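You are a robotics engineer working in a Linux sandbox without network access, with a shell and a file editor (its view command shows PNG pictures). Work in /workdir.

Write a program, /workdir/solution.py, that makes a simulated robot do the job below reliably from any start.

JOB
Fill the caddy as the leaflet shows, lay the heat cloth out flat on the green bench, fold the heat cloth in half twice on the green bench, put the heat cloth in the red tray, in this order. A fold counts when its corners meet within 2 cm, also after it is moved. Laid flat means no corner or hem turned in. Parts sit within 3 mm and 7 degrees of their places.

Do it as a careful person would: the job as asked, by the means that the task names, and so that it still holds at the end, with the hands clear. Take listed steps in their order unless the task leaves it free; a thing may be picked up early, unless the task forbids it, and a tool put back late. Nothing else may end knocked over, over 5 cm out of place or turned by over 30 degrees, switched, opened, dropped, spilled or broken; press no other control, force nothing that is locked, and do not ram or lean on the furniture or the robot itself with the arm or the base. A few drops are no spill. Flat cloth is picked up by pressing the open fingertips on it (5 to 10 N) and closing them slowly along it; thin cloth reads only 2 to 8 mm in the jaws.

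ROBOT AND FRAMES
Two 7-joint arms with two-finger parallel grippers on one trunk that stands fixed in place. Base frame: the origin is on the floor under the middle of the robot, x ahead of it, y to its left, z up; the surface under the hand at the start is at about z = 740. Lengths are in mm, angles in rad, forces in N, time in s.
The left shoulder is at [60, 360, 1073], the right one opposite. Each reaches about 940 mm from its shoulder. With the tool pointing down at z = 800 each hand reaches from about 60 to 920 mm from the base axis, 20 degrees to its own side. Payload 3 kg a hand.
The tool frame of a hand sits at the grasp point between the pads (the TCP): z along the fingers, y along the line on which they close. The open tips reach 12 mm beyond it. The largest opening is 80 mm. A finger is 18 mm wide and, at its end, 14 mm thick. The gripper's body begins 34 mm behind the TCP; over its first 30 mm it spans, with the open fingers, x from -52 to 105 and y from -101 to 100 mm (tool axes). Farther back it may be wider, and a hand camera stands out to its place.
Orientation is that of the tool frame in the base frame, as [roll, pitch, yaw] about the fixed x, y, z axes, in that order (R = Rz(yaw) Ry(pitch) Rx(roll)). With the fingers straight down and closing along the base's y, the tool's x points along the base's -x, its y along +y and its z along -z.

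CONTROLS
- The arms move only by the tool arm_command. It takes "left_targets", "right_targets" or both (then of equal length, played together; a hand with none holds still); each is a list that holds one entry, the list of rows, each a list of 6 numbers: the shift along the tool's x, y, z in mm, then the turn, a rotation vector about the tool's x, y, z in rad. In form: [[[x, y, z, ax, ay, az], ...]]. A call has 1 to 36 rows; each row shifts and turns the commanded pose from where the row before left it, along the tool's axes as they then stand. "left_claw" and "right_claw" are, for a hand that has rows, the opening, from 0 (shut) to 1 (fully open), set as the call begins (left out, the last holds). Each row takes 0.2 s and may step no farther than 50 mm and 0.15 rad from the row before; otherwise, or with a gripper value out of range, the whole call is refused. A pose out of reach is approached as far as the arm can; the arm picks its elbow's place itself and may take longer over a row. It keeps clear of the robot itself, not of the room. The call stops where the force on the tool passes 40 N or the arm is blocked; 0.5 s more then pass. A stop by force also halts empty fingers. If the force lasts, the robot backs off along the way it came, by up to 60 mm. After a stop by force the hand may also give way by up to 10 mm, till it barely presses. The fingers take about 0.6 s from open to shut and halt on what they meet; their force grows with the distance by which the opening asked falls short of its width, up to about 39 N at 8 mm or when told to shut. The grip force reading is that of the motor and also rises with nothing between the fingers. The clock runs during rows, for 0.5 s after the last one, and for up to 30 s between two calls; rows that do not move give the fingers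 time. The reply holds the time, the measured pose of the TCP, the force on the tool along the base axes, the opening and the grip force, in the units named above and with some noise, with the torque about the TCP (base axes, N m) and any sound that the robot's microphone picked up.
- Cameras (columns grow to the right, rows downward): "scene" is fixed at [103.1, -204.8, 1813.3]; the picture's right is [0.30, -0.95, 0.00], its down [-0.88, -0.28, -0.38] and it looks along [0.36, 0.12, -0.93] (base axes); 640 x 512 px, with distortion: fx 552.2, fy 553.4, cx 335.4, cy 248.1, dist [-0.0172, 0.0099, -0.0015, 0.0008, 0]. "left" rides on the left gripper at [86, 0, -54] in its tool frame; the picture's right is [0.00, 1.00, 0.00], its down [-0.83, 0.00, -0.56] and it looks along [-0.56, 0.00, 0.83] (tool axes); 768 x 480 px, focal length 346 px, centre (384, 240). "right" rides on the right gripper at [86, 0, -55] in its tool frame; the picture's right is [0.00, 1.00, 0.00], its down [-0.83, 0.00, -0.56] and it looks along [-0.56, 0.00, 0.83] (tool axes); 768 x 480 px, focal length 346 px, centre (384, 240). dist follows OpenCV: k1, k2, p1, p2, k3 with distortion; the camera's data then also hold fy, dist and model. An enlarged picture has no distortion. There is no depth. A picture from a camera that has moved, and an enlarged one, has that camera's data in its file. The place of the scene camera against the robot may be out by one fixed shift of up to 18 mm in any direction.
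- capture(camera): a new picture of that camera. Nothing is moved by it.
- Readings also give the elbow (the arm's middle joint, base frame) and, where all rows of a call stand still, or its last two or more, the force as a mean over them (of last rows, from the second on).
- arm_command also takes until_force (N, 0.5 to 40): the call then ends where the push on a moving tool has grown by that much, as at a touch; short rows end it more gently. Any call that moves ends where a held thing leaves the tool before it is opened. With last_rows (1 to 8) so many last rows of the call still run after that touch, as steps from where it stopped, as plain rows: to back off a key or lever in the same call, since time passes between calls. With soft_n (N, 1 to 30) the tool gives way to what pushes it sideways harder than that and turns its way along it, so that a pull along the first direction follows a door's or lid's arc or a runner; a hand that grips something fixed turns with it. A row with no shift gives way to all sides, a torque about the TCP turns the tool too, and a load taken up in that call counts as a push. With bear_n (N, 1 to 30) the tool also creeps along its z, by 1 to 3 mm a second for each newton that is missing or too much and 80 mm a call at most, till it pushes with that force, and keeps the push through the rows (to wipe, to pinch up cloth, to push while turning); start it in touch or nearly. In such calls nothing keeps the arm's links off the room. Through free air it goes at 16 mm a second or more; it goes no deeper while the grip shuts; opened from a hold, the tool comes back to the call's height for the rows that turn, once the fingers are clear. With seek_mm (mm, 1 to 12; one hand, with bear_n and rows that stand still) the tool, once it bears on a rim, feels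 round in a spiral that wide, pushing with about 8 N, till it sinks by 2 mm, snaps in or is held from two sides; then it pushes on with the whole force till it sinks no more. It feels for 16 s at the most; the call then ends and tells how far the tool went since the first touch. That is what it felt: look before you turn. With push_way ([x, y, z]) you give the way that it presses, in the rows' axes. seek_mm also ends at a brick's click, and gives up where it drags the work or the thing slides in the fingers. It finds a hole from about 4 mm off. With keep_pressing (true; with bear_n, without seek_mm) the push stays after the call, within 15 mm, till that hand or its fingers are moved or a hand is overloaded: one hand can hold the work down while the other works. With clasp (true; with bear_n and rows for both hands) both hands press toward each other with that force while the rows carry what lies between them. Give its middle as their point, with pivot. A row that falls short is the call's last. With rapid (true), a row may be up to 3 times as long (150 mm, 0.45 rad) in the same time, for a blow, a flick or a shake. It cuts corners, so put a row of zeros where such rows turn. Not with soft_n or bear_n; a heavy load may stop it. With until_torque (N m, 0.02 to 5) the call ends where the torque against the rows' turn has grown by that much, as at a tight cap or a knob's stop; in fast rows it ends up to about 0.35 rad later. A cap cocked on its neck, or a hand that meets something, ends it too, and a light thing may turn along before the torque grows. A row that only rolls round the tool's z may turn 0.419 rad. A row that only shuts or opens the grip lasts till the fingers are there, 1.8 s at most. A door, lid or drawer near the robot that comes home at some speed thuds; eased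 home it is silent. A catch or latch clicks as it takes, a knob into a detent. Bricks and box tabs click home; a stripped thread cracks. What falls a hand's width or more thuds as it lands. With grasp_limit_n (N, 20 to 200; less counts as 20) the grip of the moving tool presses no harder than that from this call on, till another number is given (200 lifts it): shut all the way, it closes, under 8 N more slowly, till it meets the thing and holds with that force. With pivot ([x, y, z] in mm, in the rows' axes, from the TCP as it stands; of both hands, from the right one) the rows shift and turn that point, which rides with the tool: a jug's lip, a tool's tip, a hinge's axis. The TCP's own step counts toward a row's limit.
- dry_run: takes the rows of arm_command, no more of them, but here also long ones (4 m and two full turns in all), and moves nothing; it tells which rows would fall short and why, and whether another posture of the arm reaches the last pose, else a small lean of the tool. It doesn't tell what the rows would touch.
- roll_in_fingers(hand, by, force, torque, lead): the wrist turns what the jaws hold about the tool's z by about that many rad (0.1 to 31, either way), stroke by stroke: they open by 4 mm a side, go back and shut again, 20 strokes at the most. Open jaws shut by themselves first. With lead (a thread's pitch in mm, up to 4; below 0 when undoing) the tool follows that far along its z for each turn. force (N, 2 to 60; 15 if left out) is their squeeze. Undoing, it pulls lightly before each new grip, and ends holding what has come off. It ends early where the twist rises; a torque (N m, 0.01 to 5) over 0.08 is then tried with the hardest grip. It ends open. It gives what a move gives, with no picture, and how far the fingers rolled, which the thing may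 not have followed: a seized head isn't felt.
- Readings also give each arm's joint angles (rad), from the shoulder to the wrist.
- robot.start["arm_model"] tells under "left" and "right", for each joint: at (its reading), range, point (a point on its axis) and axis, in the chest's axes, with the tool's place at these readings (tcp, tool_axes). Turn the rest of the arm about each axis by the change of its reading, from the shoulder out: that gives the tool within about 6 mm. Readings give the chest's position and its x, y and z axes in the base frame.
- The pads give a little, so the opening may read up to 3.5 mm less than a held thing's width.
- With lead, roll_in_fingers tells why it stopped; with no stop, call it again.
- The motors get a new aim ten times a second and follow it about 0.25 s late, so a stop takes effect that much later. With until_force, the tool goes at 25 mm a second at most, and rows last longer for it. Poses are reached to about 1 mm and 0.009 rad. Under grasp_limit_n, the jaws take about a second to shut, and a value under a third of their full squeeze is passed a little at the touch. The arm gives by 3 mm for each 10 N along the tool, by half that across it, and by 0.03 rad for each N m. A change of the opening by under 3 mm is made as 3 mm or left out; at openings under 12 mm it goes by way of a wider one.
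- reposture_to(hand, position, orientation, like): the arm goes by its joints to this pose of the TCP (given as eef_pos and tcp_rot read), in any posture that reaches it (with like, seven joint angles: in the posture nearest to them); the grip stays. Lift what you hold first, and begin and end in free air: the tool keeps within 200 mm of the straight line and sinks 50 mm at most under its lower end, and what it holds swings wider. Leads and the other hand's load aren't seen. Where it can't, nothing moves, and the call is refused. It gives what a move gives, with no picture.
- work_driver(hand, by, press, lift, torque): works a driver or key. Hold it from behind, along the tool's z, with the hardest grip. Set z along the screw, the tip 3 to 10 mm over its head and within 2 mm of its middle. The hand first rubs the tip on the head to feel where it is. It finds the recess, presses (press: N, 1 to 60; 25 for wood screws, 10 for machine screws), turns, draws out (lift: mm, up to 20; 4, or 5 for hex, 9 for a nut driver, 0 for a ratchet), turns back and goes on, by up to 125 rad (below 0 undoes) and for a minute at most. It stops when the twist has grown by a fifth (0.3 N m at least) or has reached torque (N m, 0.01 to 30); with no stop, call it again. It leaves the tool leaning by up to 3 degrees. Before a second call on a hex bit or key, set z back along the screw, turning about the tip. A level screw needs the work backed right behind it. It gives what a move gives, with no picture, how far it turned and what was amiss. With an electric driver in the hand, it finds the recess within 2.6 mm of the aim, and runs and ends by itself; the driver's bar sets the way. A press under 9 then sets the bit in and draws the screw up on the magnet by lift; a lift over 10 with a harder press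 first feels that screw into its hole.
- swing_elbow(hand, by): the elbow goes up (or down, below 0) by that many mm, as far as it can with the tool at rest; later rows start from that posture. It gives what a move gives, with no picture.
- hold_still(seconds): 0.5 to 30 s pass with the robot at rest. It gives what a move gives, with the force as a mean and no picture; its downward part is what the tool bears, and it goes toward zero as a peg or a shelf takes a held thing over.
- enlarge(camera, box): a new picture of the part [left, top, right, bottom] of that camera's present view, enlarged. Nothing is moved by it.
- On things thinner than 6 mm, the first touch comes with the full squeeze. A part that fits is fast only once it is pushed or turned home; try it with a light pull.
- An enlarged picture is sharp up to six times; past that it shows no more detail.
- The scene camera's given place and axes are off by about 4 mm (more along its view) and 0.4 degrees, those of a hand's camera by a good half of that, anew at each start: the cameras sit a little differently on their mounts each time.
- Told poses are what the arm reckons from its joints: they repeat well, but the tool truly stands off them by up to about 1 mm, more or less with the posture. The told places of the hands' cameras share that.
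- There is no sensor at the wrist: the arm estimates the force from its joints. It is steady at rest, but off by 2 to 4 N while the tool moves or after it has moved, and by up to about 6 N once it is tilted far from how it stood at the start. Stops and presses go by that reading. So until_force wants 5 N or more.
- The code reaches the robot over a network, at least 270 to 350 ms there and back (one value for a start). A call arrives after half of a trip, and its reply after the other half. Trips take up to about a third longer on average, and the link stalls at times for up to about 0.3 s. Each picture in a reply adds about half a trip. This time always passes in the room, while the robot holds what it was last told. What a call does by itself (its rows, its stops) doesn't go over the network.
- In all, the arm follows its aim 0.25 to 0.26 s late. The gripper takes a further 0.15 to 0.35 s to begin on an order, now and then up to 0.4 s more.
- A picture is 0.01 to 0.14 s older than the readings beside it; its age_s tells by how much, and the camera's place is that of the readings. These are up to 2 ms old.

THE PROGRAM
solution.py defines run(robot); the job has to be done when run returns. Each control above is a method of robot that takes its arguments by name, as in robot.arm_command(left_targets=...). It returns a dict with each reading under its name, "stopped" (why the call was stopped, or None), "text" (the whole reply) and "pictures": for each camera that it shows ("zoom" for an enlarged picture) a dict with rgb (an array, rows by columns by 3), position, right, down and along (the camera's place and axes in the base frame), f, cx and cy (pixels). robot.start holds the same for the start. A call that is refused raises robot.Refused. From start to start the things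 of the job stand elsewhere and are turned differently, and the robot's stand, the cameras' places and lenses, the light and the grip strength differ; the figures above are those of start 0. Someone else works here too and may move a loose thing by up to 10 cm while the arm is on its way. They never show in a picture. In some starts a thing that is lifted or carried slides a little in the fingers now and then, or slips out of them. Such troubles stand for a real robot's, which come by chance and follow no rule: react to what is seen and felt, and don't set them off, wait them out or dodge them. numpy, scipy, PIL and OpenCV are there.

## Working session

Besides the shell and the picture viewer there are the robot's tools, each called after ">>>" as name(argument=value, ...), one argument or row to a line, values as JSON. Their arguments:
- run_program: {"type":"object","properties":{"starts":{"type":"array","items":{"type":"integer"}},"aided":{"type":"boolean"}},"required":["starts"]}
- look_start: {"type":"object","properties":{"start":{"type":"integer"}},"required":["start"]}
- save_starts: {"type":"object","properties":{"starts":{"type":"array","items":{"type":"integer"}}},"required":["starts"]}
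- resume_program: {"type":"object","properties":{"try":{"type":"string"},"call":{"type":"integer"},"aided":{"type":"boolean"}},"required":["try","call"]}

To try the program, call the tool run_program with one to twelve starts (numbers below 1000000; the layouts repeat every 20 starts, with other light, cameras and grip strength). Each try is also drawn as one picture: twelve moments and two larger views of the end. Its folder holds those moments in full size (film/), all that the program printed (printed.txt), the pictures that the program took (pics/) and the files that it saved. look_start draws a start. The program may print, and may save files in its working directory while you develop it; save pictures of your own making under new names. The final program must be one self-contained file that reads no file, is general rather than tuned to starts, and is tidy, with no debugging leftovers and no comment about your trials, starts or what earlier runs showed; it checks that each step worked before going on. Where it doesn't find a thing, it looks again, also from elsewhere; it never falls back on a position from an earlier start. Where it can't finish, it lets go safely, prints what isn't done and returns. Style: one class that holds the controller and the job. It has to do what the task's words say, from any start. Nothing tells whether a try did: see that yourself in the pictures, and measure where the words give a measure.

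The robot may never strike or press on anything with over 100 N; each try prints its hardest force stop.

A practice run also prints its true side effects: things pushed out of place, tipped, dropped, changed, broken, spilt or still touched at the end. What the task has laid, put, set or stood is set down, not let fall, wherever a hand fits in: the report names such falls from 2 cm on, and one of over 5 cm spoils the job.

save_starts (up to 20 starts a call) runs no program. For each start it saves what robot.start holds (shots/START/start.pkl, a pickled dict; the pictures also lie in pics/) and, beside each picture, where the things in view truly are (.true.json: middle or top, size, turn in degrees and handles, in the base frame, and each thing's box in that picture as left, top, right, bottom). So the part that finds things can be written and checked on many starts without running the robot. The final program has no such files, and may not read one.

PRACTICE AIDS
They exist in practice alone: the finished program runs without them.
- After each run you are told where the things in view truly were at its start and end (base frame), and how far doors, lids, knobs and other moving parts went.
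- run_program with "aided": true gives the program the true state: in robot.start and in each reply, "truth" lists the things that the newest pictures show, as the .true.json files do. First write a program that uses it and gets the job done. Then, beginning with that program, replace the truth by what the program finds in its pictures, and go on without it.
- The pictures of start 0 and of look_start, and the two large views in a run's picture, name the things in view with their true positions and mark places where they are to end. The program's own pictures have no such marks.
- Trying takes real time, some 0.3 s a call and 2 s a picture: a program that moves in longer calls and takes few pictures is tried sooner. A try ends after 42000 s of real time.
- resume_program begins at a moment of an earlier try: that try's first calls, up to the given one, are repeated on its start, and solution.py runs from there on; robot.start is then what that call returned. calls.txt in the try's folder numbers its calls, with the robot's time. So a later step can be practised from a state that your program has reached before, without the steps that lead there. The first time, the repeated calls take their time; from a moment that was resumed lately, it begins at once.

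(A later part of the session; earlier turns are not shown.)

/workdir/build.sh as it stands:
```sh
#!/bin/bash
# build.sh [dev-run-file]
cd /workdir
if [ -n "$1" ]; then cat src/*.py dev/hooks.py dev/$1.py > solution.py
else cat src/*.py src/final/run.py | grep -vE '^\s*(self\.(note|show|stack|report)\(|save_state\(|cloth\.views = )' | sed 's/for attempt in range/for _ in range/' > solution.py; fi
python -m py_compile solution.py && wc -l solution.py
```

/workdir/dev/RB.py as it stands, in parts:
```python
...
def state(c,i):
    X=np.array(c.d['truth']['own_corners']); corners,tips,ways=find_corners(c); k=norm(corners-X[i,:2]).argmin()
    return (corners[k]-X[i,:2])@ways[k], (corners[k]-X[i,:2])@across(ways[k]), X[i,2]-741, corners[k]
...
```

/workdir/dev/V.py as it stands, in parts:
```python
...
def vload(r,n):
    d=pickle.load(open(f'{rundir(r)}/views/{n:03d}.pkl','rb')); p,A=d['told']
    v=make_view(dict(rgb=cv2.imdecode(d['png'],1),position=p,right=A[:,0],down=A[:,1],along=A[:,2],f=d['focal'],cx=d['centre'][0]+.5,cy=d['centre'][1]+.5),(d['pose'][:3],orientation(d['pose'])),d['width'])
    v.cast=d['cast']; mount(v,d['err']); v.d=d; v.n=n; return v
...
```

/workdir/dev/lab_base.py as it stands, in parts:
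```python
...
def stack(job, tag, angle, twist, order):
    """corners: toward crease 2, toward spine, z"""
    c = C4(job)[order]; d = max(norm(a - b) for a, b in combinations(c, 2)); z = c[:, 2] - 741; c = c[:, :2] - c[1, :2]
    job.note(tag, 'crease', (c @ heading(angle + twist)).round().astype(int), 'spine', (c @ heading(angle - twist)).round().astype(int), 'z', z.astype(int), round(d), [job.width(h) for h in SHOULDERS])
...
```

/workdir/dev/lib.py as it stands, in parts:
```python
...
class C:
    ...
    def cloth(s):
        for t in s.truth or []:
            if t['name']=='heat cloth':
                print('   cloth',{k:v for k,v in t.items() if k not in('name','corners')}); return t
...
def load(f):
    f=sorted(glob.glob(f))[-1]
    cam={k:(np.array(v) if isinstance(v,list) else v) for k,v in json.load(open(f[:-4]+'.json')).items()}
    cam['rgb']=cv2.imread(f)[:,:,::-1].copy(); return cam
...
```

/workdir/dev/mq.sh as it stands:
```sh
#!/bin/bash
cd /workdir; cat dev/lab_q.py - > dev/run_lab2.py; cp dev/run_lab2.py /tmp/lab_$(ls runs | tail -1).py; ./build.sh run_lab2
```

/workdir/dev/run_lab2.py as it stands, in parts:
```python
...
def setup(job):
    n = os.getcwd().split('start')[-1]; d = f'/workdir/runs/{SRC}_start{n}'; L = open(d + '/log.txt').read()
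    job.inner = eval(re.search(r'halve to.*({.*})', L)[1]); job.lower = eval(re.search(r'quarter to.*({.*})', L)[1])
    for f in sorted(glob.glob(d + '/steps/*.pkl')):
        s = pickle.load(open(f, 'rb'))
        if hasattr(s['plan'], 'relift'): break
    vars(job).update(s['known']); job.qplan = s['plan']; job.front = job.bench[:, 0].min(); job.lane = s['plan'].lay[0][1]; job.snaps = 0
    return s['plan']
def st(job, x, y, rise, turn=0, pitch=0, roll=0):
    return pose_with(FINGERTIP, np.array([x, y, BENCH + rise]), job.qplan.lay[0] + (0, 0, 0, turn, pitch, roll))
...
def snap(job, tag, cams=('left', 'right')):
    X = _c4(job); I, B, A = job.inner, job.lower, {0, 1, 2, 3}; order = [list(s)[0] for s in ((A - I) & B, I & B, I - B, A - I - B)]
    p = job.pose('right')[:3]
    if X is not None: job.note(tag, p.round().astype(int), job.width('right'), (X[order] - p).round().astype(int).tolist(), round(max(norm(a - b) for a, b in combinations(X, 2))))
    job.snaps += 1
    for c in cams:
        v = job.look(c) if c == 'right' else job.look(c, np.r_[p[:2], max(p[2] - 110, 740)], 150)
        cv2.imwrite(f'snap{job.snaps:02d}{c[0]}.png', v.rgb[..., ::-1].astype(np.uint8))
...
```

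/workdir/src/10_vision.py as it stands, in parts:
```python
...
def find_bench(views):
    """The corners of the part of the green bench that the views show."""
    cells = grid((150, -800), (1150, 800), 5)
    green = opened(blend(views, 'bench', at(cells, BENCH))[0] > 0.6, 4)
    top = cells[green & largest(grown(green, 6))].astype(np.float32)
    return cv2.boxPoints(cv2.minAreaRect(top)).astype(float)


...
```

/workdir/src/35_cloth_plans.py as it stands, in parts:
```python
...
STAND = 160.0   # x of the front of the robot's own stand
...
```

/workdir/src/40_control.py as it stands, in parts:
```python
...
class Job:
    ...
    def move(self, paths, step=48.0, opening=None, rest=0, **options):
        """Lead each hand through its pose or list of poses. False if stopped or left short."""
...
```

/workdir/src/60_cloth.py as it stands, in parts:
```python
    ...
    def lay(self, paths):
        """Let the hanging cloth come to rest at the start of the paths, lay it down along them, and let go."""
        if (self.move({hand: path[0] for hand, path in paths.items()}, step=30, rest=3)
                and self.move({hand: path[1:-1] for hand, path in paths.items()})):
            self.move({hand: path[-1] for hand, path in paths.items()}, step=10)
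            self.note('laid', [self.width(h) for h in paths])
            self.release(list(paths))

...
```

```bash
cd /workdir && ls /tmp/lab_* | tail -4; for r in 145 146 147; do sed -n '/^def body/,$p' runs/${r}_*/solution.py | cut -c1-260; cat runs/${r}_*/log.txt | cut -c1-150; done | head -90; cat dev/SN.py
```

```text
/tmp/lab_137_start243.py
/tmp/lab_144_start275.py
/tmp/lab_145_start273.py
/tmp/lab_146_start273.py
def body(job):
    plan = setup(job); f, y = job.front, job.lane; s = (f + STAND) / 2
    job.move({'right': plan.lift}, step=16); job.move({'right': st(job, s, y, 265)}, step=25, rest=6)
    watch(job, (330, y + 330, 1000), (s, y, 800)); snap(job, 'hang')
    for rise in (200, 160, 120, 80, 31):
        job.move({'right': st(job, s, y, rise)}, step=10, rest=1); snap(job, 'down')
    for x, rise in ((f, 16), (f + 40, 16), (f + 90, 16), (f + 150, 16), (f + 260, 16)):
        job.move({'right': st(job, x, y, rise)}, step=14, rest=1); snap(job, 'draw')
    job.qplan.place[2] = 0; job.stack(0)
[673] hang [ 191  -79 1015] 4.0 [[36, -2, -222], [28, -13, -221], [22, -14, -227], [11, -3, -219]] 25
[678] down [189 -80 950] 4.0 [[41, 2, -209], [21, -14, -222], [17, -16, -228], [10, -4, -220]] 36
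[681] down [190 -80 910] 4.0 [[31, 4, -163], [1, -18, -222], [-5, -20, -228], [-6, -6, -221]] 78
[685] down [190 -79 870] 4.0 [[38, -2, -221], [20, -10, -222], [12, -13, -228], [-30, 3, -212]] 69
[688] down [190 -79 830] 4.0 [[16, 19, -219], [0, 13, -218], [-47, 8, -206], [-34, 18, -180]] 65
[692] down [191 -80 781] 4.0 [[46, 5, -219], [31, 0, -221], [26, -5, -227], [-18, 21, -208]] 67
[695] draw [219 -79 766] 4.2 [[2, 9, -222], [-6, -3, -222], [-13, -7, -227], [-20, 2, -217]] 24
[699] draw [260 -80 766] 4.2 [[-100, 10, -160], [-99, -3, -155], [-104, -11, -162], [-110, -1, -152]] 21
[702] draw [310 -80 765] 4.2 [[-142, 8, -101], [-143, -11, -92], [-148, -12, -97], [-145, 3, -87]] 21
[706] draw [370 -79 766] 4.2 [[-174, -10, -46], [-179, -23, -37], [-188, -23, -38], [-182, -3, -39]] 21
[710] draw [480 -80 766] 4.2 [[-189, -9, -25], [-187, -23, -25], [-195, -23, -25], [-191, -2, -25]] 21
[710] stack 0 45 [ -8   0   6 -12] [11  0  6 18] [0 0 0 0] 21 21 4.2
[710] end
def body(job):
    plan = setup(job); f, y = job.front, job.lane; s = (f + STAND) / 2
    job.move({'right': plan.lift}, step=16); job.move({'right': st(job, s - 12, -200, 265, -40)}, step=25, rest=6)
    watch(job, (330, y + 330, 1000), (s, y, 800)); snap(job, 'hang')
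    for x, yy, rise, turn in ((-12, -195, 180, -40), (-5, -140, 140, -35), (0, -70, 110, -20), (5, 0, 75, 0), (5, 40, 31, 0), (0, y, 31, 0)):
        job.move({'right': st(job, s + x, yy, rise, turn)}, step=14, rest=1); snap(job, 'down')
    for x, rise in ((f, 16), (f + 90, 16), (f + 260, 16)):
        job.move({'right': st(job, x, y, rise)}, step=14, rest=1); snap(job, 'draw')
    job.qplan.place[2] = 0; job.stack(0)
[673] hang [ 183 -194 1015] 4.2 [[25, -27, -222], [12, -29, -221], [6, -26, -228], [7, -10, -219]] 25
[677] down [ 182 -190  930] 4.2 [[26, -26, -222], [12, -28, -221], [6, -24, -228], [8, -8, -220]] 25
[681] down [ 189 -134  890] 4.2 [[19, -24, -223], [5, -29, -221], [-2, -30, -227], [-2, -15, -220]] 23
[685] down [193 -64 860] 4.0 [[28, -12, -223], [17, -14, -223], [11, -19, -228], [4, -7, -221]] 25
[689] down [195   6 826] 4.0 [[37, -4, -223], [27, -10, -222], [22, -14, -228], [21, -6, -219]] 19
[692] move (['right hand out of reach, approached as far as the arm can: row 1 (row 1: the arm would meet the other arm; short by 12.0 mm and 0.0 rad)
[692] down [195   5 826] 4.0 [[36, -2, -223], [26, -9, -222], [22, -14, -228], [21, -6, -219]] 19
[696] down [190 -79 780] 4.0 [[33, 0, -223], [24, -8, -223], [20, -13, -228], [15, -6, -220]] 19
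[699] draw [220 -80 767] 4.2 [[-19, 14, -221], [-19, 7, -219], [-17, -4, -226], [-26, 4, -217]] 19
[703] draw [311 -80 766] 4.2 [[-139, -6, -105], [-146, -4, -100], [-153, -4, -104], [-143, 11, -98]] 19
[708] draw [479 -79 767] 4.2 [[-189, -16, -26], [-194, -9, -26], [-201, -6, -25], [-196, 10, -26]] 27
[708] stack 0 45 [  1   0   3 -12] [-8  0  7 15] [0 0 1 0] 27 27 4.2
[708] end
def body(job):
    plan = setup(job); f, y = job.front, job.lane; s = (f + STAND) / 2; R = ('right',)
    for opening, rows in ((12, 2), (None, 4), (4.4, 4), (None, 5)): job.grip(['right'], opening, rows=rows)
    job.move({'right': plan.lift}, step=16, rest=5); snap(job, 'lifted', R)
    job.move({'right': st(job, s - 12, -200, 265, -40)}, step=25, rest=6); snap(job, 'hang', R)
    job.grip(['right'], 1.0, rows=3); job.note(job.width('right'), job.readings['right_finger_force']); snap(job, 'fast', R)
    for x, yy, rise, turn in ((-12, -195, 160, -40), (-5, -150, 125, -35), (0, -105, 100, -15), (5, -60, 65, 0), (5, -60, 31, 0)):
        job.move({'right': st(job, s + x, yy, rise, turn)}, step=14, rest=1); snap(job, 'down', R)
    for x, rise in ((f, 16), (f + 50, 16), (f + 90, 16), (f + 130, 16), (f + 170, 16), (f + 260, 16)):
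        job.move({'right': st(job, x, -60, rise)}, step=14, rest=1); snap(job, 'draw', ())
    job.qplan.place[2] = 0; job.stack(0)
    job.see_corner(np.array([f + 110, -60]), np.array([-1., 0]), 'left'); cv2.imwrite('snap20r.png', job.look('left', np.array([f + 150, -60, 740]), 150).rgb[..., ::-1].astype(np.uint8))
[672] lifted [ 538 -139 1020] 5.9 [[12, -43, -220], [0, -32, -221], [-8, -33, -227], [0, -17, -218]] 29
[679] hang [ 183 -194 1014] 5.9 [[28, -29, -221], [14, -28, -221], [6, -33, -227], [9, -13, -218]] 25
[686] 5.9 4.1
[686] fast [ 183 -194 1014] 5.9 [[29, -28, -221], [15, -26, -221], [6, -31, -227], [9, -11, -218]] 26
[690] down [ 182 -190  910] 5.9 [[28, -30, -221], [12, -31, -221], [6, -37, -226], [10, -13, -218]] 26
[693] down [ 190 -145  876] 5.9 [[18, -27, -222], [4, -31, -222], [-18, -47, -222], [-20, -34, -214]] 41
[696] down [192 -98 850] 5.7 [[27, -4, -223], [14, -6, -224], [3, -28, -229], [-23, -37, -217]] 60
[699] down [195 -54 814] 5.7 [[29, 1, -222], [17, -3, -224], [7, -18, -230], [2, -12, -220]] 30
[701] down [196 -53 781] 5.7 [[29, 6, -223], [18, -1, -225], [11, -16, -230], [2, -9, -222]] 31
[704] draw [220 -53 766] 5.7 [[-11, 9, -223], [-10, -1, -223], [-8, -15, -229], [-13, -6, -220]] 25
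[706] draw [270 -54 767] 5.9 [[-92, 8, -165], [-97, -3, -159], [-98, -14, -164], [-102, -3, -155]] 23
[709] draw [310 -53 766] 5.7 [[-116, 10, -127], [-117, 6, -124], [-121, -4, -127], [-122, 3, -117]] 15
[711] draw [350 -53 765] 5.7 [[-142, 12, -89], [-166, 5, -82], [-174, -6, -80], [-171, -3, -70]] 38
[713] draw [390 -53 766] 5.7 [[-198, 6, -40], [-202, 1, -33], [-207, -10, -28], [-200, -8, -24]] 22
[716] draw [481 -54 766] 5.7 [[-203, 7, -24], [-205, 0, -24], [-208, -12, -22], [-201, -9, -20]] 20
[716] stack 0 45 [-6  0 11  4] [ 4  0 -6 -9] [2 2 3 5] 20 20 5.7
[722] ragged 9 [330. -60.] 180 18.37
[722] end
import sys,glob,cv2,numpy as np,os
# SN.py W C pattern [run]
d=sorted(glob.glob('/workdir/runs/'+(sys.argv[4] if len(sys.argv)>4 else '')+'*'))[-1]; W,C=int(sys.argv[1]),int(sys.argv[2])
F=sorted(glob.glob(f'{d}/snap{sys.argv[3]}.png')); ims=[]
for f in F:
    im=cv2.imread(f); h,w=im.shape[:2]; im=im[:,(w-h)//2:(w+h)//2]; im=cv2.resize(im,(W,W),interpolation=cv2.INTER_AREA); im=(255*(im/255)**0.75).astype(np.uint8); cv2.putText(im,f[-7:-4],(3,16),0,0.55,(0,255,255),1); ims.append(im)
ims+=[ims[0]*0]*(-len(ims)%C); cv2.imwrite('/workdir/v/m.png',np.vstack([np.hstack(ims[i:i+C]) for i in range(0,len(ims),C)]))
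```

```bash
cd /workdir
dev/mq.sh <<'E'
def body(job):
    plan = setup(job); f, y = job.front, job.lane; s = (f + STAND) / 2; R = ('right',); job.note(time.strftime('%X'), plan.twist, plan.lay[0])
    job.move({'right': plan.lift}, step=16); job.move({'right': st(job, s - 15, y, 265)}, step=25, rest=6); snap(job, 'hang', R)
    for x, rise in ((s - 15, 200), (f + 20, 185), (f + 25, 150), (f + 25, 110), (s, 80), (s, 31)):
        job.move({'right': st(job, x, y, rise)}, step=10, rest=1); snap(job, 'down', R if rise in (150, 110, 80) else ())
    for x, rise in ((f, 16), (f + 90, 16), (f + 260, 16)):
        job.move({'right': st(job, x, y, rise)}, step=14, rest=1); snap(job, 'draw', ())
    job.qplan.place[2] = 0; job.stack(0); job.note(time.strftime('%X'))
E
(nohup vmstat -t 20 > /tmp/vm.log 2>&1 &)
```

```text
2469 solution.py
```

>>> resume_program(
  try="144_start273",
  call=282,
  aided=true,
)

```text
start 273: the program ran to its end; ended at 698 s after 29 calls; force stops 0; side effects: kit tray was pushed out of place; heat cloth is still touched; picture: runs/148_start273/film.png
truly, at the start (base frame, mm): wooden caddy middle [434.0, 157.0, 757.0], turned -64.0 degrees; green stringer tube middle [513.0, 323.0, 797.0], turned -61.0 degrees; red stringer tube middle [577.0, 330.0, 797.0], turned -77.0 degrees; blue stringer tube middle [555.0, 254.0, 797.0], turned -76.0 degrees; black stringer tube middle [595.0, 169.0, 797.0], turned -117.0 degrees; short candle middle [292.0, 378.0, 779.0], turned -63.0 degrees; short candle middle [433.0, 374.0, 779.0], turned -110.0 degrees; candle block middle [311.0, 76.0, 765.0], turned -175.0 degrees; glue bottle middle [300.0, 159.0, 784.0], turned -57.0 degrees; heat cloth middle [472.0, -73.0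, 758.0], its own corners [[408.0, 42.0, 742.0], [391.0, -91.0, 744.0], [483.0, -220.0, 741.0], [561.0, 18.0, 741.0]], 36% lying open; green bench top [570.0, -57.0, 740.0], turned 90.0 degrees; leaflet middle [757.0, 215.0, 873.0], turned -94.0 degrees; red tray middle [440.0, -435.0, 755.0], turned -90.0 degrees
truly, at the end (base frame, mm): wooden caddy middle [437.0, 151.0, 757.0], turned -66.0 degrees; green stringer tube middle [488.0, 105.0, 805.0], turned -64.0 degrees; red stringer tube middle [437.0, 220.0, 805.0], turned -79.0 degrees; blue stringer tube middle [471.0, 143.0, 805.0], turned -70.0 degrees; black stringer tube middle [454.0, 182.0, 805.0], turned -112.0 degrees; short candle middle [387.0, 195.0, 787.0], turned -156.0 degrees; short candle middle [403.0, 157.0, 787.0], turned -107.0 degrees; candle block middle [419.0, 123.0, 773.0], turned 114.0 degrees; glue bottle middle [436.0, 85.0, 792.0], turned -53.0 degrees; heat cloth middle [511.0, -87.0, 755.0], its own corners [[461.0, -98.0, 743.0], [467.0, -95.0, 741.0], [468.0, -81.0, 740.0], [462.0, -85.0, 742.0]], 13% lying open; green bench top [570.0, -57.0, 740.0], turned 90.0 degrees; kit tray top [441.0, -527.0, 744.0], turned -90.0 degrees; leaflet middle [757.0, 215.0, 873.0], turned -94.0 degrees
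```

>>> resume_program(
  try="144_start240",
  call=310,
  aided=true,
)

```text
start 240: the program ran to its end; ended at 712 s after 29 calls; force stops 0; side effects: kit tray was pushed out of place; heat cloth is still touched; picture: runs/149_start240/film.png
truly, at the start (base frame, mm): wooden caddy middle [434.0, 250.0, 757.0], turned 25.0 degrees; green stringer tube middle [587.0, 342.0, 797.0], turned -82.0 degrees; red stringer tube middle [608.0, 216.0, 797.0], turned -75.0 degrees; blue stringer tube middle [428.0, 53.0, 797.0], turned -102.0 degrees; black stringer tube middle [591.0, 126.0, 797.0], turned -124.0 degrees; short candle middle [283.0, 350.0, 779.0], turned -97.0 degrees; short candle middle [257.0, 141.0, 779.0], turned -62.0 degrees; candle block middle [532.0, 37.0, 765.0], turned -132.0 degrees; glue bottle middle [347.0, -111.0, 784.0], turned 85.0 degrees; heat cloth middle [491.0, -115.0, 759.0], its own corners [[451.0, -11.0, 741.0], [424.0, -156.0, 753.0], [492.0, -268.0, 753.0], [606.0, -71.0, 741.0]], 37% lying open; green bench top [570.0, -107.0, 740.0], turned 90.0 degrees; kit tray top [440.0, -485.0, 744.0], turned -90.0 degrees; leaflet middle [771.0, 85.0, 873.0], turned -80.0 degrees; red tray middle [440.0, -485.0, 755.0], turned -90.0 degrees
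truly, at the end (base frame, mm): wooden caddy middle [432.0, 248.0, 757.0], turned 25.0 degrees; green stringer tube middle [478.0, 299.0, 805.0], turned -82.0 degrees; red stringer tube middle [363.0, 247.0, 805.0], turned -75.0 degrees; blue stringer tube middle [439.0, 282.0, 805.0], turned -104.0 degrees; black stringer tube middle [401.0, 265.0, 805.0], turned -124.0 degrees; short candle middle [426.0, 215.0, 787.0], turned -126.0 degrees; short candle middle [390.0, 197.0, 787.0], turned -65.0 degrees; candle block middle [461.0, 230.0, 773.0], turned -155.0 degrees; glue bottle middle [498.0, 247.0, 792.0], turned 85.0 degrees; heat cloth middle [452.0, -70.0, 748.0], its own corners [[415.0, -53.0, 741.0], [346.0, 23.0, 747.0], [338.0, 10.0, 741.0], [403.0, -69.0, 741.0]], 27% lying open; green bench top [570.0, -107.0, 740.0], turned 90.0 degrees; kit tray top [440.0, -575.0, 744.0], turned -90.0 degrees; leaflet middle [771.0, 85.0, 873.0], turned -80.0 degrees
```

```bash
cd /workdir; for d in $(ls -d runs/* | tail -2); do echo $d; cat $d/log.txt | cut -c1-150; done; awk '{print $13, $14, $15, $19}' /tmp/vm.log | sed -n '3~4p' | paste -s
```

```text
runs/148_start273
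[658] 21:18:54 45.0 [ 220.    -86.29 1014.95   90.     34.      0.  ]
[669] hang [ 175  -78 1014] 4.0 [[36, -4, -223], [30, -14, -222], [24, -16, -228], [14, -4, -220]] 22
[673] down [175 -79 949] 4.0 [[36, -2, -222], [29, -12, -221], [23, -14, -227], [12, -2, -219]] 24
[676] down [240 -79 935] 4.0 [[-36, 0, -214], [-36, -15, -213], [-44, -17, -216], [-40, -6, -213]] 19
[678] down [245 -80 901] 4.0 [[-53, 0, -164], [-53, -14, -164], [-60, -16, -161], [-57, -5, -162]] 18
[681] down [245 -80 859] 4.0 [[-52, 0, -121], [-52, -14, -121], [-60, -17, -118], [-57, -5, -119]] 19
[685] down [190 -80 830] 4.0 [[2, 0, -93], [2, -14, -92], [-6, -17, -87], [-3, -6, -90]] 20
[688] down [189 -80 781] 4.0 [[4, 0, -47], [4, -14, -46], [-3, -17, -46], [-2, -4, -46]] 18
[690] draw [221 -79 766] 4.0 [[-12, -2, -26], [-13, -16, -26], [-20, -18, -24], [-19, -5, -26]] 18
[693] draw [310 -80 767] 4.0 [[-12, -2, -27], [-12, -16, -26], [-20, -18, -24], [-18, -5, -25]] 18
[697] draw [480 -78 766] 4.0 [[-12, -3, -26], [-13, -17, -25], [-19, -20, -23], [-18, -7, -24]] 19
[697] stack 0 45 [-11   0   6  -4] [ 9  0  2 11] [-1  0  2  1] 19 18 4.0
[697] 21:21:02
[697] end
runs/149_start240
[674] 21:31:45 45.0 [ 216.17  -79.29 1014.95   90.     34.      0.  ]
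[685] hang [ 171  -73 1015] 4.4 [[11, 4, -222], [11, -16, -222], [-11, -18, -223], [-22, 5, -219]] 39
[688] down [171 -72 949] 4.4 [[19, 5, -221], [20, -16, -222], [-2, -17, -223], [-20, 2, -208]] 46
[691] down [232 -73 935] 4.4 [[-25, 9, -217], [-19, -11, -222], [-25, -15, -222], [-39, 6, -217]] 27
[693] down [238 -73 900] 4.4 [[-18, 21, -206], [-10, 0, -210], [-36, -13, -220], [-46, 10, -216]] 41
[696] down [237 -72 860] 4.4 [[-10, 29, -168], [-1, 14, -176], [-32, -2, -216], [-47, 21, -210]] 61
[699] down [186 -73 830] 4.4 [[40, 31, -139], [49, 15, -147], [40, 21, -211], [28, 48, -201]] 73
[702] down [187 -72 780] 4.4 [[41, 32, -90], [50, 16, -98], [32, 76, -168], [27, 94, -156]] 99
[704] draw [212 -72 766] 4.4 [[17, 31, -74], [26, 16, -82], [-5, 85, -146], [-13, 103, -138]] 111
[707] draw [302 -72 766] 4.4 [[-57, 20, -25], [-70, 4, -25], [-103, 81, -71], [-109, 96, -56]] 105
[711] draw [473 -73 765] 4.4 [[-58, 20, -24], [-70, 4, -24], [-135, 83, -24], [-127, 96, -18]] 108
[711] stack 0 45 [-20   0 -10 -25] [  3   0 102 105] [0 0 0 6] 108 108 4.4
[711] 21:34:03
[711] end
9 1 88 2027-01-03	1 0 98 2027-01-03	0 0 99 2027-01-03	0 0 99 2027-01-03	0 0 99 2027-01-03	0 0 99 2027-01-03	0 0 99 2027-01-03	0 0 99 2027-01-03	0 0 99 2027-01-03	0 0 99 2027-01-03	0 0 98 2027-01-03	   	1 1 97 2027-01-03	0 0 99 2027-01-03
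```

```bash
cd /workdir
python - <<'E'
import cv2,numpy as np
ims=[cv2.resize(cv2.imread(f'/workdir/shots/{i}/pics/000_scene.png'),(500,400),interpolation=cv2.INTER_AREA) for i in (0,3,7,10,13,15)]
ims=[(255*(i/255)**0.75).astype(np.uint8) for i in ims]
cv2.imwrite('/workdir/v/m.png',np.vstack([np.hstack(ims[:3]),np.hstack(ims[3:])]))
im=cv2.imread('/workdir/runs/149_start240/film.png'); print(im.shape)
E
ls runs/149_start240/film
```

```text
(1000, 1280, 3)
00_0s.png
01_54s.png
02_92s.png
03_134s.png
04_191s.png
05_267s.png
06_424s.png
07_589s.png
08_691s.png
09_700s.png
10_708s.png
11_712s.png
```

View /workdir/v/m.png

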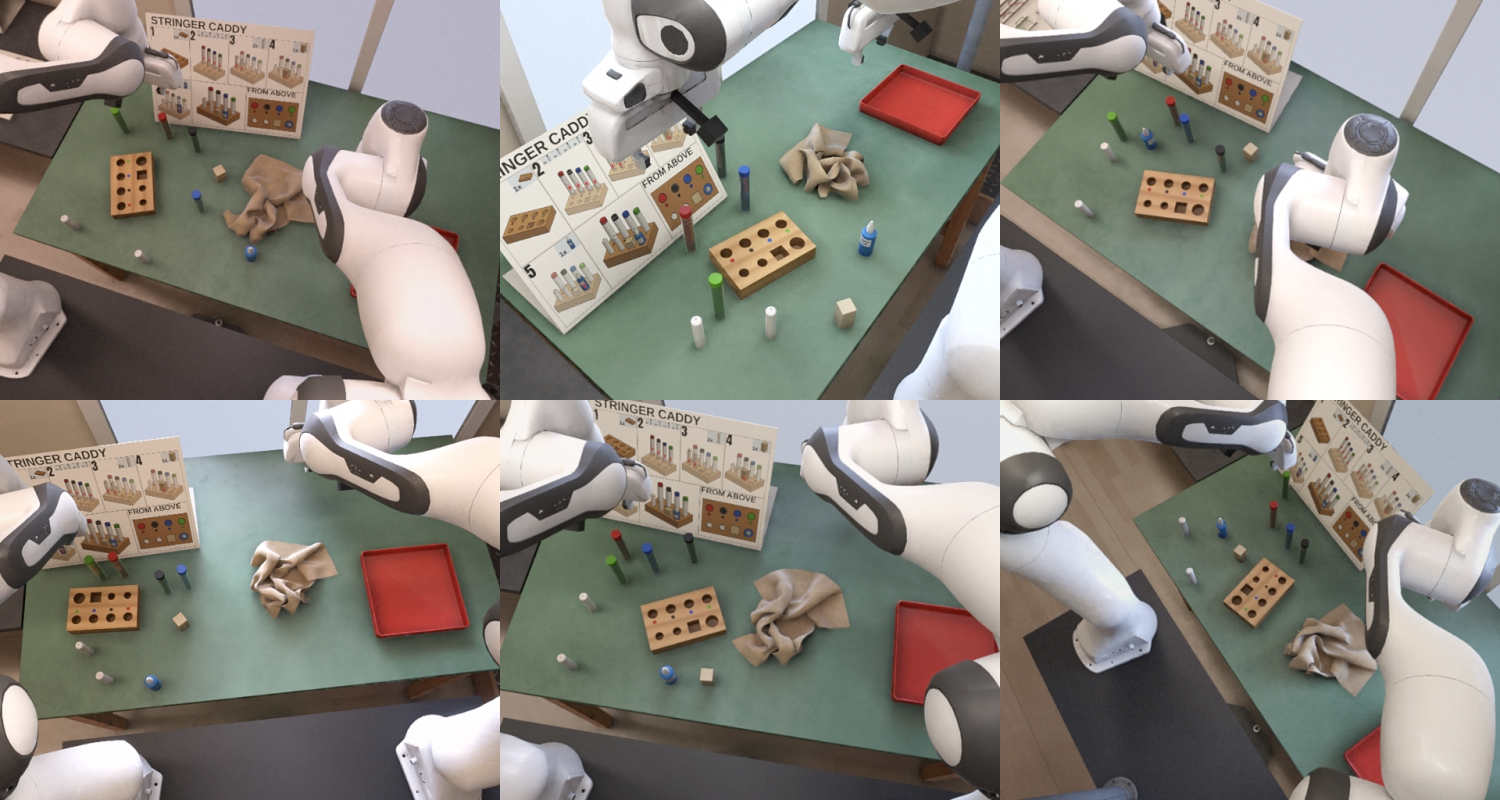

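View /workdir/runs/149_start240/film.png

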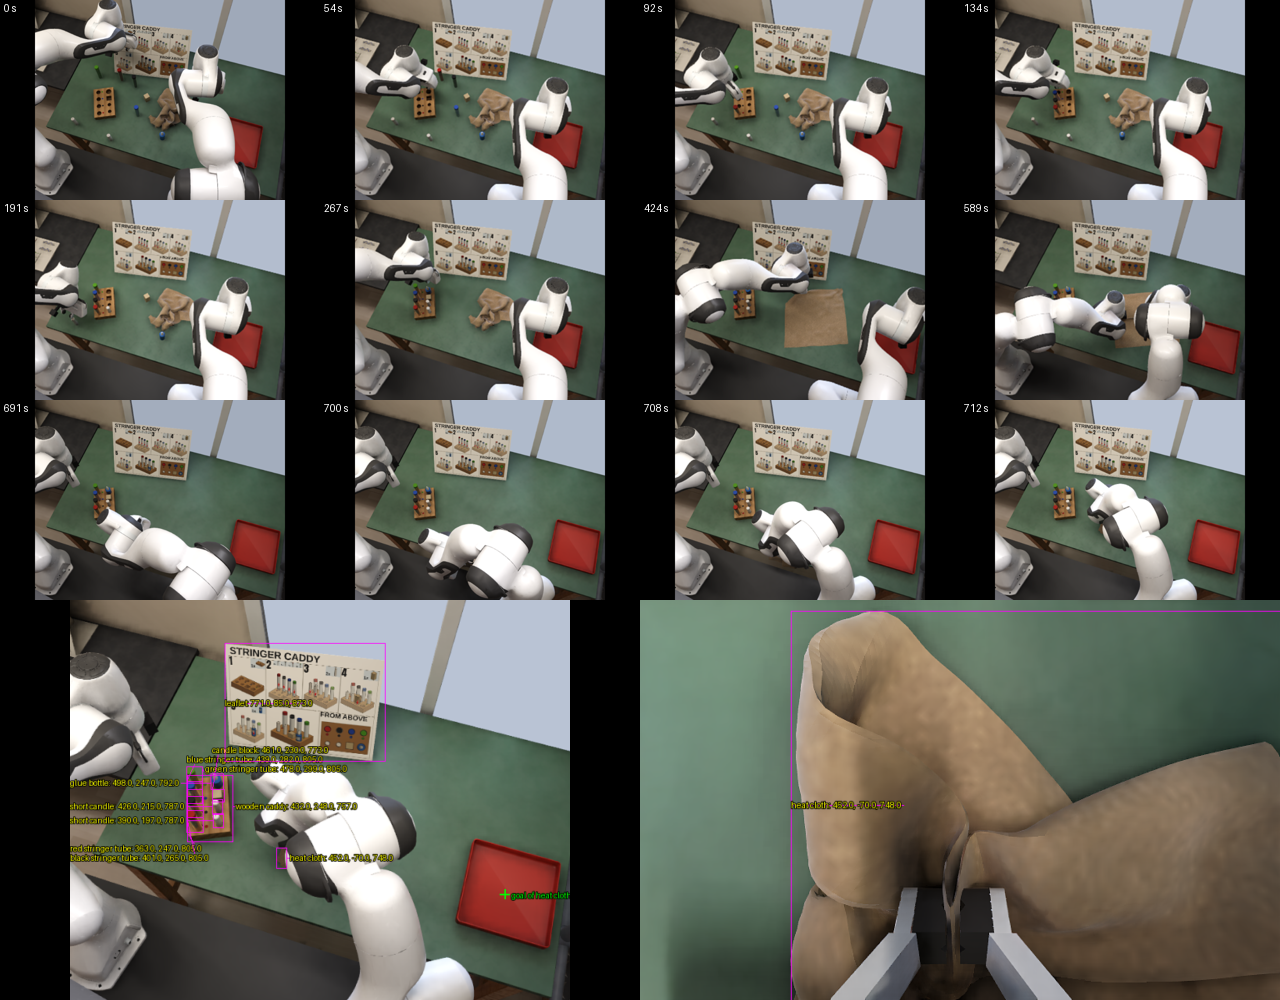

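```bash
cd /workdir && sed -n 1,106p src/20_hand.py; python - <<'E'
import json,glob
for i in range(20):
    T={}
    for f in glob.glob(f'/workdir/shots/{i}/pics/*.true.json'):
        d=json.load(open(f)); d=d if isinstance(d,list) else d.get('things',d)
        for t in d: T[t['name']]=t
    print(i,[ (k,T[k].get('top') or T[k].get('middle')) for k in T if k in('green bench','wooden caddy')], [k for k in T if not any(w in k for w in ('bench','caddy','tube','candle','glue','cloth','leaflet','tray'))])
E
```

```text
# ---------------------------------------------------------------- the hand and its ways
# A tool pose is (x, y, z, yaw, pitch, roll). With all angles zero the fingers point down, close
# along y, and the camera is on the robot's side. Pitch leans the wrist away from the camera.

DOWN = Rotation.from_euler('y', 180, degrees=True)
SHOULDERS = {'left': np.array([60.0, 360.0, 1073.0]), 'right': np.array([60.0, -360.0, 1073.0])}
OTHER = {'left': 'right', 'right': 'left'}
WRIST_REACH = (292.0, 768.0)
OUTWARD = {'left': -90.0, 'right': 90.0}  # yaws at which the hands face each other, cameras outward
LOOKING = {'left': 70.0, 'right': -70.0}  # yaws at which the cameras reach farthest across the bench
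LEAFLET_TOP = BENCH + 265
CARRY = HOLE_FLOOR + TUBE.height + 28  # height at which the foot of a part clears all others


def orientation(poses):
    return Rotation.from_euler('ZYX', np.asarray(poses, float)[..., 3:], degrees=True) * DOWN


def tool_pose(place, height, yaw=0.0, pitch=0.0, roll=0.0):
    return np.array([place[0], place[1], height, yaw, pitch, roll], float)


def raised(poses, height):
    poses = np.array(poses, float)
    poses[..., 2] = height
    return poses


def pose_with(point, place, pose):
    """The pose, shifted so that a point of the tool's frame comes to a place."""
    return np.r_[place - orientation(pose).apply(point), pose[3:]]


def rows_between(poses):
    """The rows of a command that leads through the poses."""
    turns = orientation(poses)
    back = turns[:-1].inv()
    return np.hstack([back.apply(np.diff(poses[:, :3], axis=0)), (back * turns[1:]).as_rotvec()]).tolist()


def wrist_offset(hand, poses):
    """From the shoulder to the wrist."""
    return poses[..., :3] - 210 * orientation(poses).apply(UP) - SHOULDERS[hand]


def strain(hand, poses):
    """How far poses go beyond the arm's easy range, in mm of reach or degrees of twist."""
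    offset = wrist_offset(hand, poses)
    twist = (poses[..., 3] - bearing(offset.T)) * (1 if hand == 'left' else -1)
    return np.max([WRIST_REACH[0] - norm(offset), norm(offset) - WRIST_REACH[1], -200 - twist, twist - 110], 0)


def within_reach(hand, poses):
    """The poses, shifted toward or away from the shoulder as far as the arm needs it."""
    offset = wrist_offset(hand, poses)
    low, high = (np.sqrt(np.maximum(limit ** 2 - offset[:, 2] ** 2, 0)) for limit in WRIST_REACH)
    level = norm(offset[:, :2])
    poses = poses.copy()
    poses[:, :2] += unit(offset[:, :2]) * (np.clip(level, low, high) - level)[:, None]
    return poses


def clearance(poses, opening, points, closing=False):
    """For each pose, how near the hand comes to any of the points; negative where it covers one."""
    half, inner = opening / 2, -1e3 if closing else opening / 2
    boxes = np.array([  # spans along the tool's x, sideways from its middle, and behind the TCP
        (-9, 9, inner, half + 14, -12, 6), (-9, 9, inner, half + 17, 6, 12), (-9, 9, inner, half + 21, 12, 17),
        (-10, 10, inner, half + 26, 17, 35), (-21, 21, -1e3, 101, 34, 100), (-27, 27, -1e3, 101, 55, 100),
        (-52, 0, -1e3, 17, 44, 100), (0, 80, -1e3, 17, 69, 100), (75, 106, -1e3, 16, 49, 100),
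        (-58, 58, -1e3, 58, 100, 280)], np.float32)
    poses = np.atleast_2d(poses)
    nearest = np.full(len(poses), 60.0)
    for index, (pose, axes) in enumerate(zip(poses, orientation(poses).as_matrix())):
        local = ((points - pose[:3]) @ axes * (1, 1, -1)).astype(np.float32)
        local[:, 1] = np.abs(local[:, 1])
        local = local[(np.abs(local[:, :2]).max(1) < 150) & (local[:, 2] > -50), None]
        if len(local):
            outside = np.maximum(boxes[:, ::2] - local, local - boxes[:, 1::2])
            nearest[index] = (norm(np.maximum(outside, 0)) + np.minimum(outside.max(-1), 0)).min()
    return nearest


def part_points(name, pose, foot=BENCH):
    """Points on the surface of an upright part."""
    part = PARTS[name]
    rim = placed(ring(part.radius, 16, part.square)[0], pose)
    top = part.height if name in TUBE_COLOURS else part.band[1]
    layers = [at(rim, foot + height) for height in np.arange(top, 20, -9)]
    return np.vstack(layers + [at([pose] * 3, foot + np.linspace(top, part.height, 3))])


def caddy_points(pose):
    return at(placed(grid((-85, -55), (86, 56), 10).reshape(-1, 2), pose), CADDY_TOP)


def leaflet_points(pose):
    points = grid((0, -216), (193, 217), 12).reshape(-1, 2)
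    heights = np.interp(points[:, 0], (0, 136, 160, 193), (BENCH + 15, LEAFLET_TOP, LEAFLET_TOP, BENCH + 15))
    return at(placed(points, pose), heights)


def tray_points(pose):
    return at(placed(ring(115, 80, square=True)[0], pose), BENCH + 30)

0 [('wooden caddy', None), ('green bench', [570.0, -107.0, 740.0])] []
1 [('wooden caddy', None), ('green bench', [670.0, -57.0, 740.0])] []
2 [('wooden caddy', None), ('green bench', [720.0, 43.0, 740.0])] []
3 [('wooden caddy', None), ('green bench', [570.0, 43.0, 740.0])] []
4 [('wooden caddy', None), ('green bench', [670.0, -57.0, 740.0])] []
5 [('wooden caddy', None), ('green bench', [670.0, -7.0, 740.0])] []
6 [('wooden caddy', None), ('green bench', [620.0, -7.0, 740.0])] []
7 [('wooden caddy', None), ('green bench', [570.0, -57.0, 740.0])] []
8 [('wooden caddy', None), ('green bench', [670.0, 93.0, 740.0])] []
9 [('wooden caddy', None), ('green bench', [720.0, 43.0, 740.0])] []
10 [('wooden caddy', None), ('green bench', [570.0, -7.0, 740.0])] []
11 [('wooden caddy', None), ('green bench', [620.0, 43.0, 740.0])] []
12 [('wooden caddy', None), ('green bench', [620.0, 43.0, 740.0])] []
13 [('wooden caddy', None), ('green bench', [570.0, -57.0, 740.0])] []
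14 [('wooden caddy', None), ('green bench', [670.0, -7.0, 740.0])] []
15 [('wooden caddy', None), ('green bench', [570.0, 43.0, 740.0])] []
16 [('wooden caddy', None), ('green bench', [670.0, -7.0, 740.0])] []
17 [('wooden caddy', None), ('green bench', [670.0, -7.0, 740.0])] []
18 [('wooden caddy', None), ('green bench', [620.0, 43.0, 740.0])] []
19 [('wooden caddy', None), ('green bench', [720.0, -7.0, 740.0])] []
```

```bash
cd /workdir && cp -r src bak/src_149 && sed -n 1,30p src/50_caddy.py && grep -n -A10 "def room_at" src/*.py && cat dev/ed.py dev/smoke.py && python - <<'E'
import sys,glob,pickle,re; sys.path.insert(0,'dev')
from V import *
by=[-107,-57,43,43,-57,-7,-7,-57,93,43,-7,43,43,-57,-7,43,-7,-7,43,-7]
for d in sorted(glob.glob('runs/144_start*')):
    n=int(d.split('start')[1]); st=pickle.load(open(d+'/state.pkl','rb')); r=d[5:]
    k=next(i for i in range(1,99) if pickle.load(open(f'{d}/views/{i:03d}.pkl','rb'))['hand']=='right')
    V=[vload(r,i) for i in (k+6,k+7)]
    b=find_bench(V)
    print(n,by[n%20]-607,np.sort(st['bench'][:,1])[:2].round(),np.sort(b[:,1])[:2].round(),np.sort(b[:,0])[:2].round(),st.get('tray_home'),st['leaflet'].round())
E
```

```text
    # ------------------------------------------------------------ filling the caddy

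    def survey(self, shift=0.0):
        """Views of the whole work area, with the bench, the leaflet, the tray and the caddy found in them."""
        views = [self.look_from((x - shift / 2, y + shift), 1230, pitch) for x, y, pitch in (
            (450, -20, 34), (450, 250, 34), (450, 520, 34), (570, 540, 15), (570, 300, 15), (570, 60, 15))]
        self.cameras['left'].cast = colour_cast(views)
        for view in views:
            view.cast = self.cameras['left'].cast
        self.bench = find_bench(views)
        self.leaflet = find_leaflet(views, self.bench)
        self.tray = find_tray(views, self.bench)
        self.parking['right'][1] = max(self.tray[1] - 60, -480)
        self.caddy, _ = find_caddy(views, self.bench, (220, -250), (900, 720))
        cells = grid((200, -300), (900, 700), 10).reshape(-1, 2)
        self.covered = cells[blend(views, 'bench', at(cells, BENCH))[0] < 0.3]
        return views

    def calibrate_camera(self):
        """Use the caddy as a target, to learn how the left camera truly sits on its mount."""
        views = []
        for yaw, side, height in ((0, -90, 1040), (0, 50, 930), (-90, 0, 930), (-180, 0, 930)):
            self.reach('left', tool_pose(placed((-25, side), (*self.caddy[:2], yaw)), height, yaw), 930, opening=80)
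            views.append(self.look('left', at(self.caddy, CADDY_TOP), 90))
        fit = calibrate(views, self.caddy)
        if fit is None:
            return None
        self.cameras['left'].error, self.caddy = fit
        return dot_colours(views, self.caddy)
src/50_caddy.py:32:    def room_at(self, cells):
src/50_caddy.py-33-        """How far places are from the caddy, the leaflet and the tray."""
src/50_caddy.py-34-        return np.min([gap(box(self.caddy, np.negative(CADDY_HALF), CADDY_HALF), cells),
src/50_caddy.py-35-                       gap(box(self.leaflet, (0, -210), (193, 210)), cells),
src/50_caddy.py-36-                       gap(box(self.tray, (-115, -115), (115, 115)), cells)], 0)
src/50_caddy.py-37-
src/50_caddy.py-38-    def find_loose(self, views, names):
src/50_caddy.py-39-        """Find the named parts where they stand on the bench."""
src/50_caddy.py-40-        cells = grid((200, -400), (900, 720), 2.5).reshape(-1, 2)
src/50_caddy.py-41-        cells = cells[(gap(self.bench, cells) < 0) & (self.room_at(cells) > 8)]
src/50_caddy.py-42-        for view in views:
def edit(p, *pairs):
    p='/workdir/'+(p if '/' in p else 'src/'+p); s=open(p).read()
    for a,b in pairs:
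        assert s.count(a)==1,(p,a,s.count(a)); s=s.replace(a,b)
    open(p,'w').write(s)
def between(p, a, b, new):
    p='/workdir/'+(p if '/' in p else 'src/'+p); s=open(p).read(); i=s.index(a); j=s.index(b,i+1) if b else len(s)
    open(p,'w').write(s[:i]+new+s[j:])
import os,subprocess; subprocess.run(['/workdir/build.sh',os.environ.get('B','run_all')]); os.makedirs('/tmp/smoke',exist_ok=True); os.chdir('/tmp/smoke'); open('log.txt','w')
exec(open('/workdir/dev/steps.py').read()); exec(open('/workdir/solution.py').read())
PARKED={'left': tool_pose((400, 330), 1080, -40), 'right': tool_pose((400, -350), 1080, 20)}
class Fake:
    Refused=KeyError; start={}
    def __init__(s): s.p={h:PARKED[h].copy() for h in PARKED}; s.w={h:80 for h in PARKED}; s.t=0
    def read(s):
        r=dict(t=s.t,stopped=None,text='')
        for h,p in s.p.items():
            r.update({h+'_eef_pos':p[:3].copy(),h+'_tcp_rot':orientation(p).as_euler('xyz'),h+'_gripper_width':s.w[h],h+'_finger_force':20,h+'_elbow':[0,0,1400],h+'_wrist_force':[0,0,0],h+'_wrist_torque':[0,0,0],
                      h+'_joint angles':[0]*6+[np.radians(p[3]-bearing(wrist_offset(h,p)))*(1 if h=='left' else -1)]})
        return r
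    def arm_command(s,**k):
        for h in s.p:
            rows=k.get(h+'_targets',[[]])[0]; assert len(rows)<=36
            for r in rows:
                r=np.array(r); assert norm(r[:3])<=50 and norm(r[3:])<=0.15,r
                R=orientation(s.p[h]); e=(R*Rotation.from_rotvec(r[3:])*DOWN.inv()).as_euler('ZYX',degrees=True); e[0]=s.p[h][3]+wrap(e[0]-s.p[h][3]); s.p[h]=np.r_[s.p[h][:3]+R.apply(r[:3]),e]
            if h+'_claw' in k: s.w[h]=max(k[h+'_claw']*80,6)
            s.t+=0.2*len(rows)
        return s.read()
    def dry_run(s,**k): return dict(text='every row is in reach')
def fake_job(run):
    job=Job.__new__(Job); job.robot=Fake(); job.readings=job.robot.read(); job.parking=PARKED; job.nv=0; job.avoided=[]; job.look=lambda *a: None; vars(job).update(pickle.load(open(f'/workdir/runs/{run}/state.pkl','rb'))); return job
def rect(pose,a,b):
    cells=grid(np.array(pose[:2])-260,np.array(pose[:2])+260,1.25); mask=gap(box(pose,(-a/2,-b/2),(a/2,b/2)),cells)<0
    return Record(cells=cells,mask=mask,heights=np.float32(mask*1.5),outline=outline_of(mask,cells),centre=np.array(pose[:2]),share=a*b/330**2)
Job.show=lambda s,c,p,t='': s.note(t,p and {h:q.round() for h,q in p.poses.items()})
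def _cloth_w(s, **k):
    r=_ac(s, **k)
    for h in s.p:
        if s.w[h]==6: s.w[h]=4.8
    return s.read()
_ac=Fake.arm_command; Fake.arm_command=_cloth_w
if __name__=='__main__':
  for run in sys.argv[1:]:
    job=fake_job(run); t=time.time(); job.loose=[]; job.tray=np.array(job.tray if job.tray_home is None else job.tray_home); job.tray_home=job.tray.copy(); job.truth=lambda: None
    _st=Job.slide_tray; asides=[]
    def slide(a):
        asides.append(round(a)); job.see_tray=lambda: setattr(job,'tray',job.tray_home-(0,a,0)); _st(job,a)
    job.slide_tray=slide; job.make_room()
    c=rect(job.square,330,330); c.outline=c.outline+0.03*(c.outline-c.centre)[:,::-1]*(1,0)
    job.see_cloth=lambda p: c; job.see_corner=lambda *a: 30; job.released=[]
    h=job.halve(c); q=job.quarter(rect(h,165,330),h[2])
    ok=q and job.stow(rect(np.r_[q.place[:2],q.place[2]+45],165,165),q.place[2],q.twist); job.slide_tray(0)
    print(run[4:],job.tray.round(),'sq',job.square,'half',h.round(),'q',q and (q.place.round(),int(q.twist),*[(a[0],int(p[4]),q.paths[a][2][:2].round(),round(q.cost)) for a,p in q.poses.items()]),q and (ok-job.tray).round(),asides,round(time.time()-t,1))
    if os.environ.get('Q'): continue
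    job.make_room(); job.note=lambda *a: None; t=time.time()
    c=rect(job.square,330,305); c.share=.93; res=[]
    job.show=lambda c,p,t='': res.append((t,p and len(p.poses),p and round(p.cost)))
    for f in find_flaws(c): job.rub(c,stroking(f),f.way); f.lack=10; job.rub(c,pressing(f),f.way)
    job.relay(rect(job.square,330,330),find_holds(rect(job.square,330,330)),True)
    c=rect(job.square+(0,0,45),165,165); job.unfold(job.square,20); print('   ',res,round(time.time()-t,1))
240 -714 [-574. -570.] [-720. -720.] [220. 220.] [ 437. -486.    0.] [674.  66.  10.]
243 -564 [-565. -565.] [-570. -570.] [220. 220.] [ 440. -333.    0.] [614. 422.   0.]
247 -664 [-565. -565.] [-665. -665.] [225. 225.] [ 440. -432.    0.] [674. 294.   6.]
250 -614 [-575. -575.] [-620. -620.] [220. 220.] [ 440. -384.    0.] [614. 366.   2.]
253 -664 [-570. -570.] [-670. -670.] [220. 220.] [ 440. -432.    0.] [658. 218.  -4.]
255 -564 [-576. -570.] [-570. -570.] [220. 220.] [ 440. -333.    0.] [678. 338.   0.]
260 -714 [-570. -570.] [-715. -715.] [220. 220.] [ 440. -483.    0.] [674.  78.  10.]
263 -564 [-570. -570.] [-575. -575.] [220. 220.] [ 437. -336.    0.] [614. 422.   0.]
267 -664 [-575. -575.] [-670. -670.] [220. 220.] None [678. 290.   6.]
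270 -614 [-560. -560.] [-615. -615.] [225. 225.] [ 440. -381.    0.] [610. 362.   2.]
273 -664 [-570. -570.] [-670. -670.] [215. 215.] [ 437. -438.    0.] [662. 218.  -4.]
275 -564 [-575. -575.] [-565. -565.] [220. 220.] [ 437. -330.    0.] [678. 342.  -2.]
```

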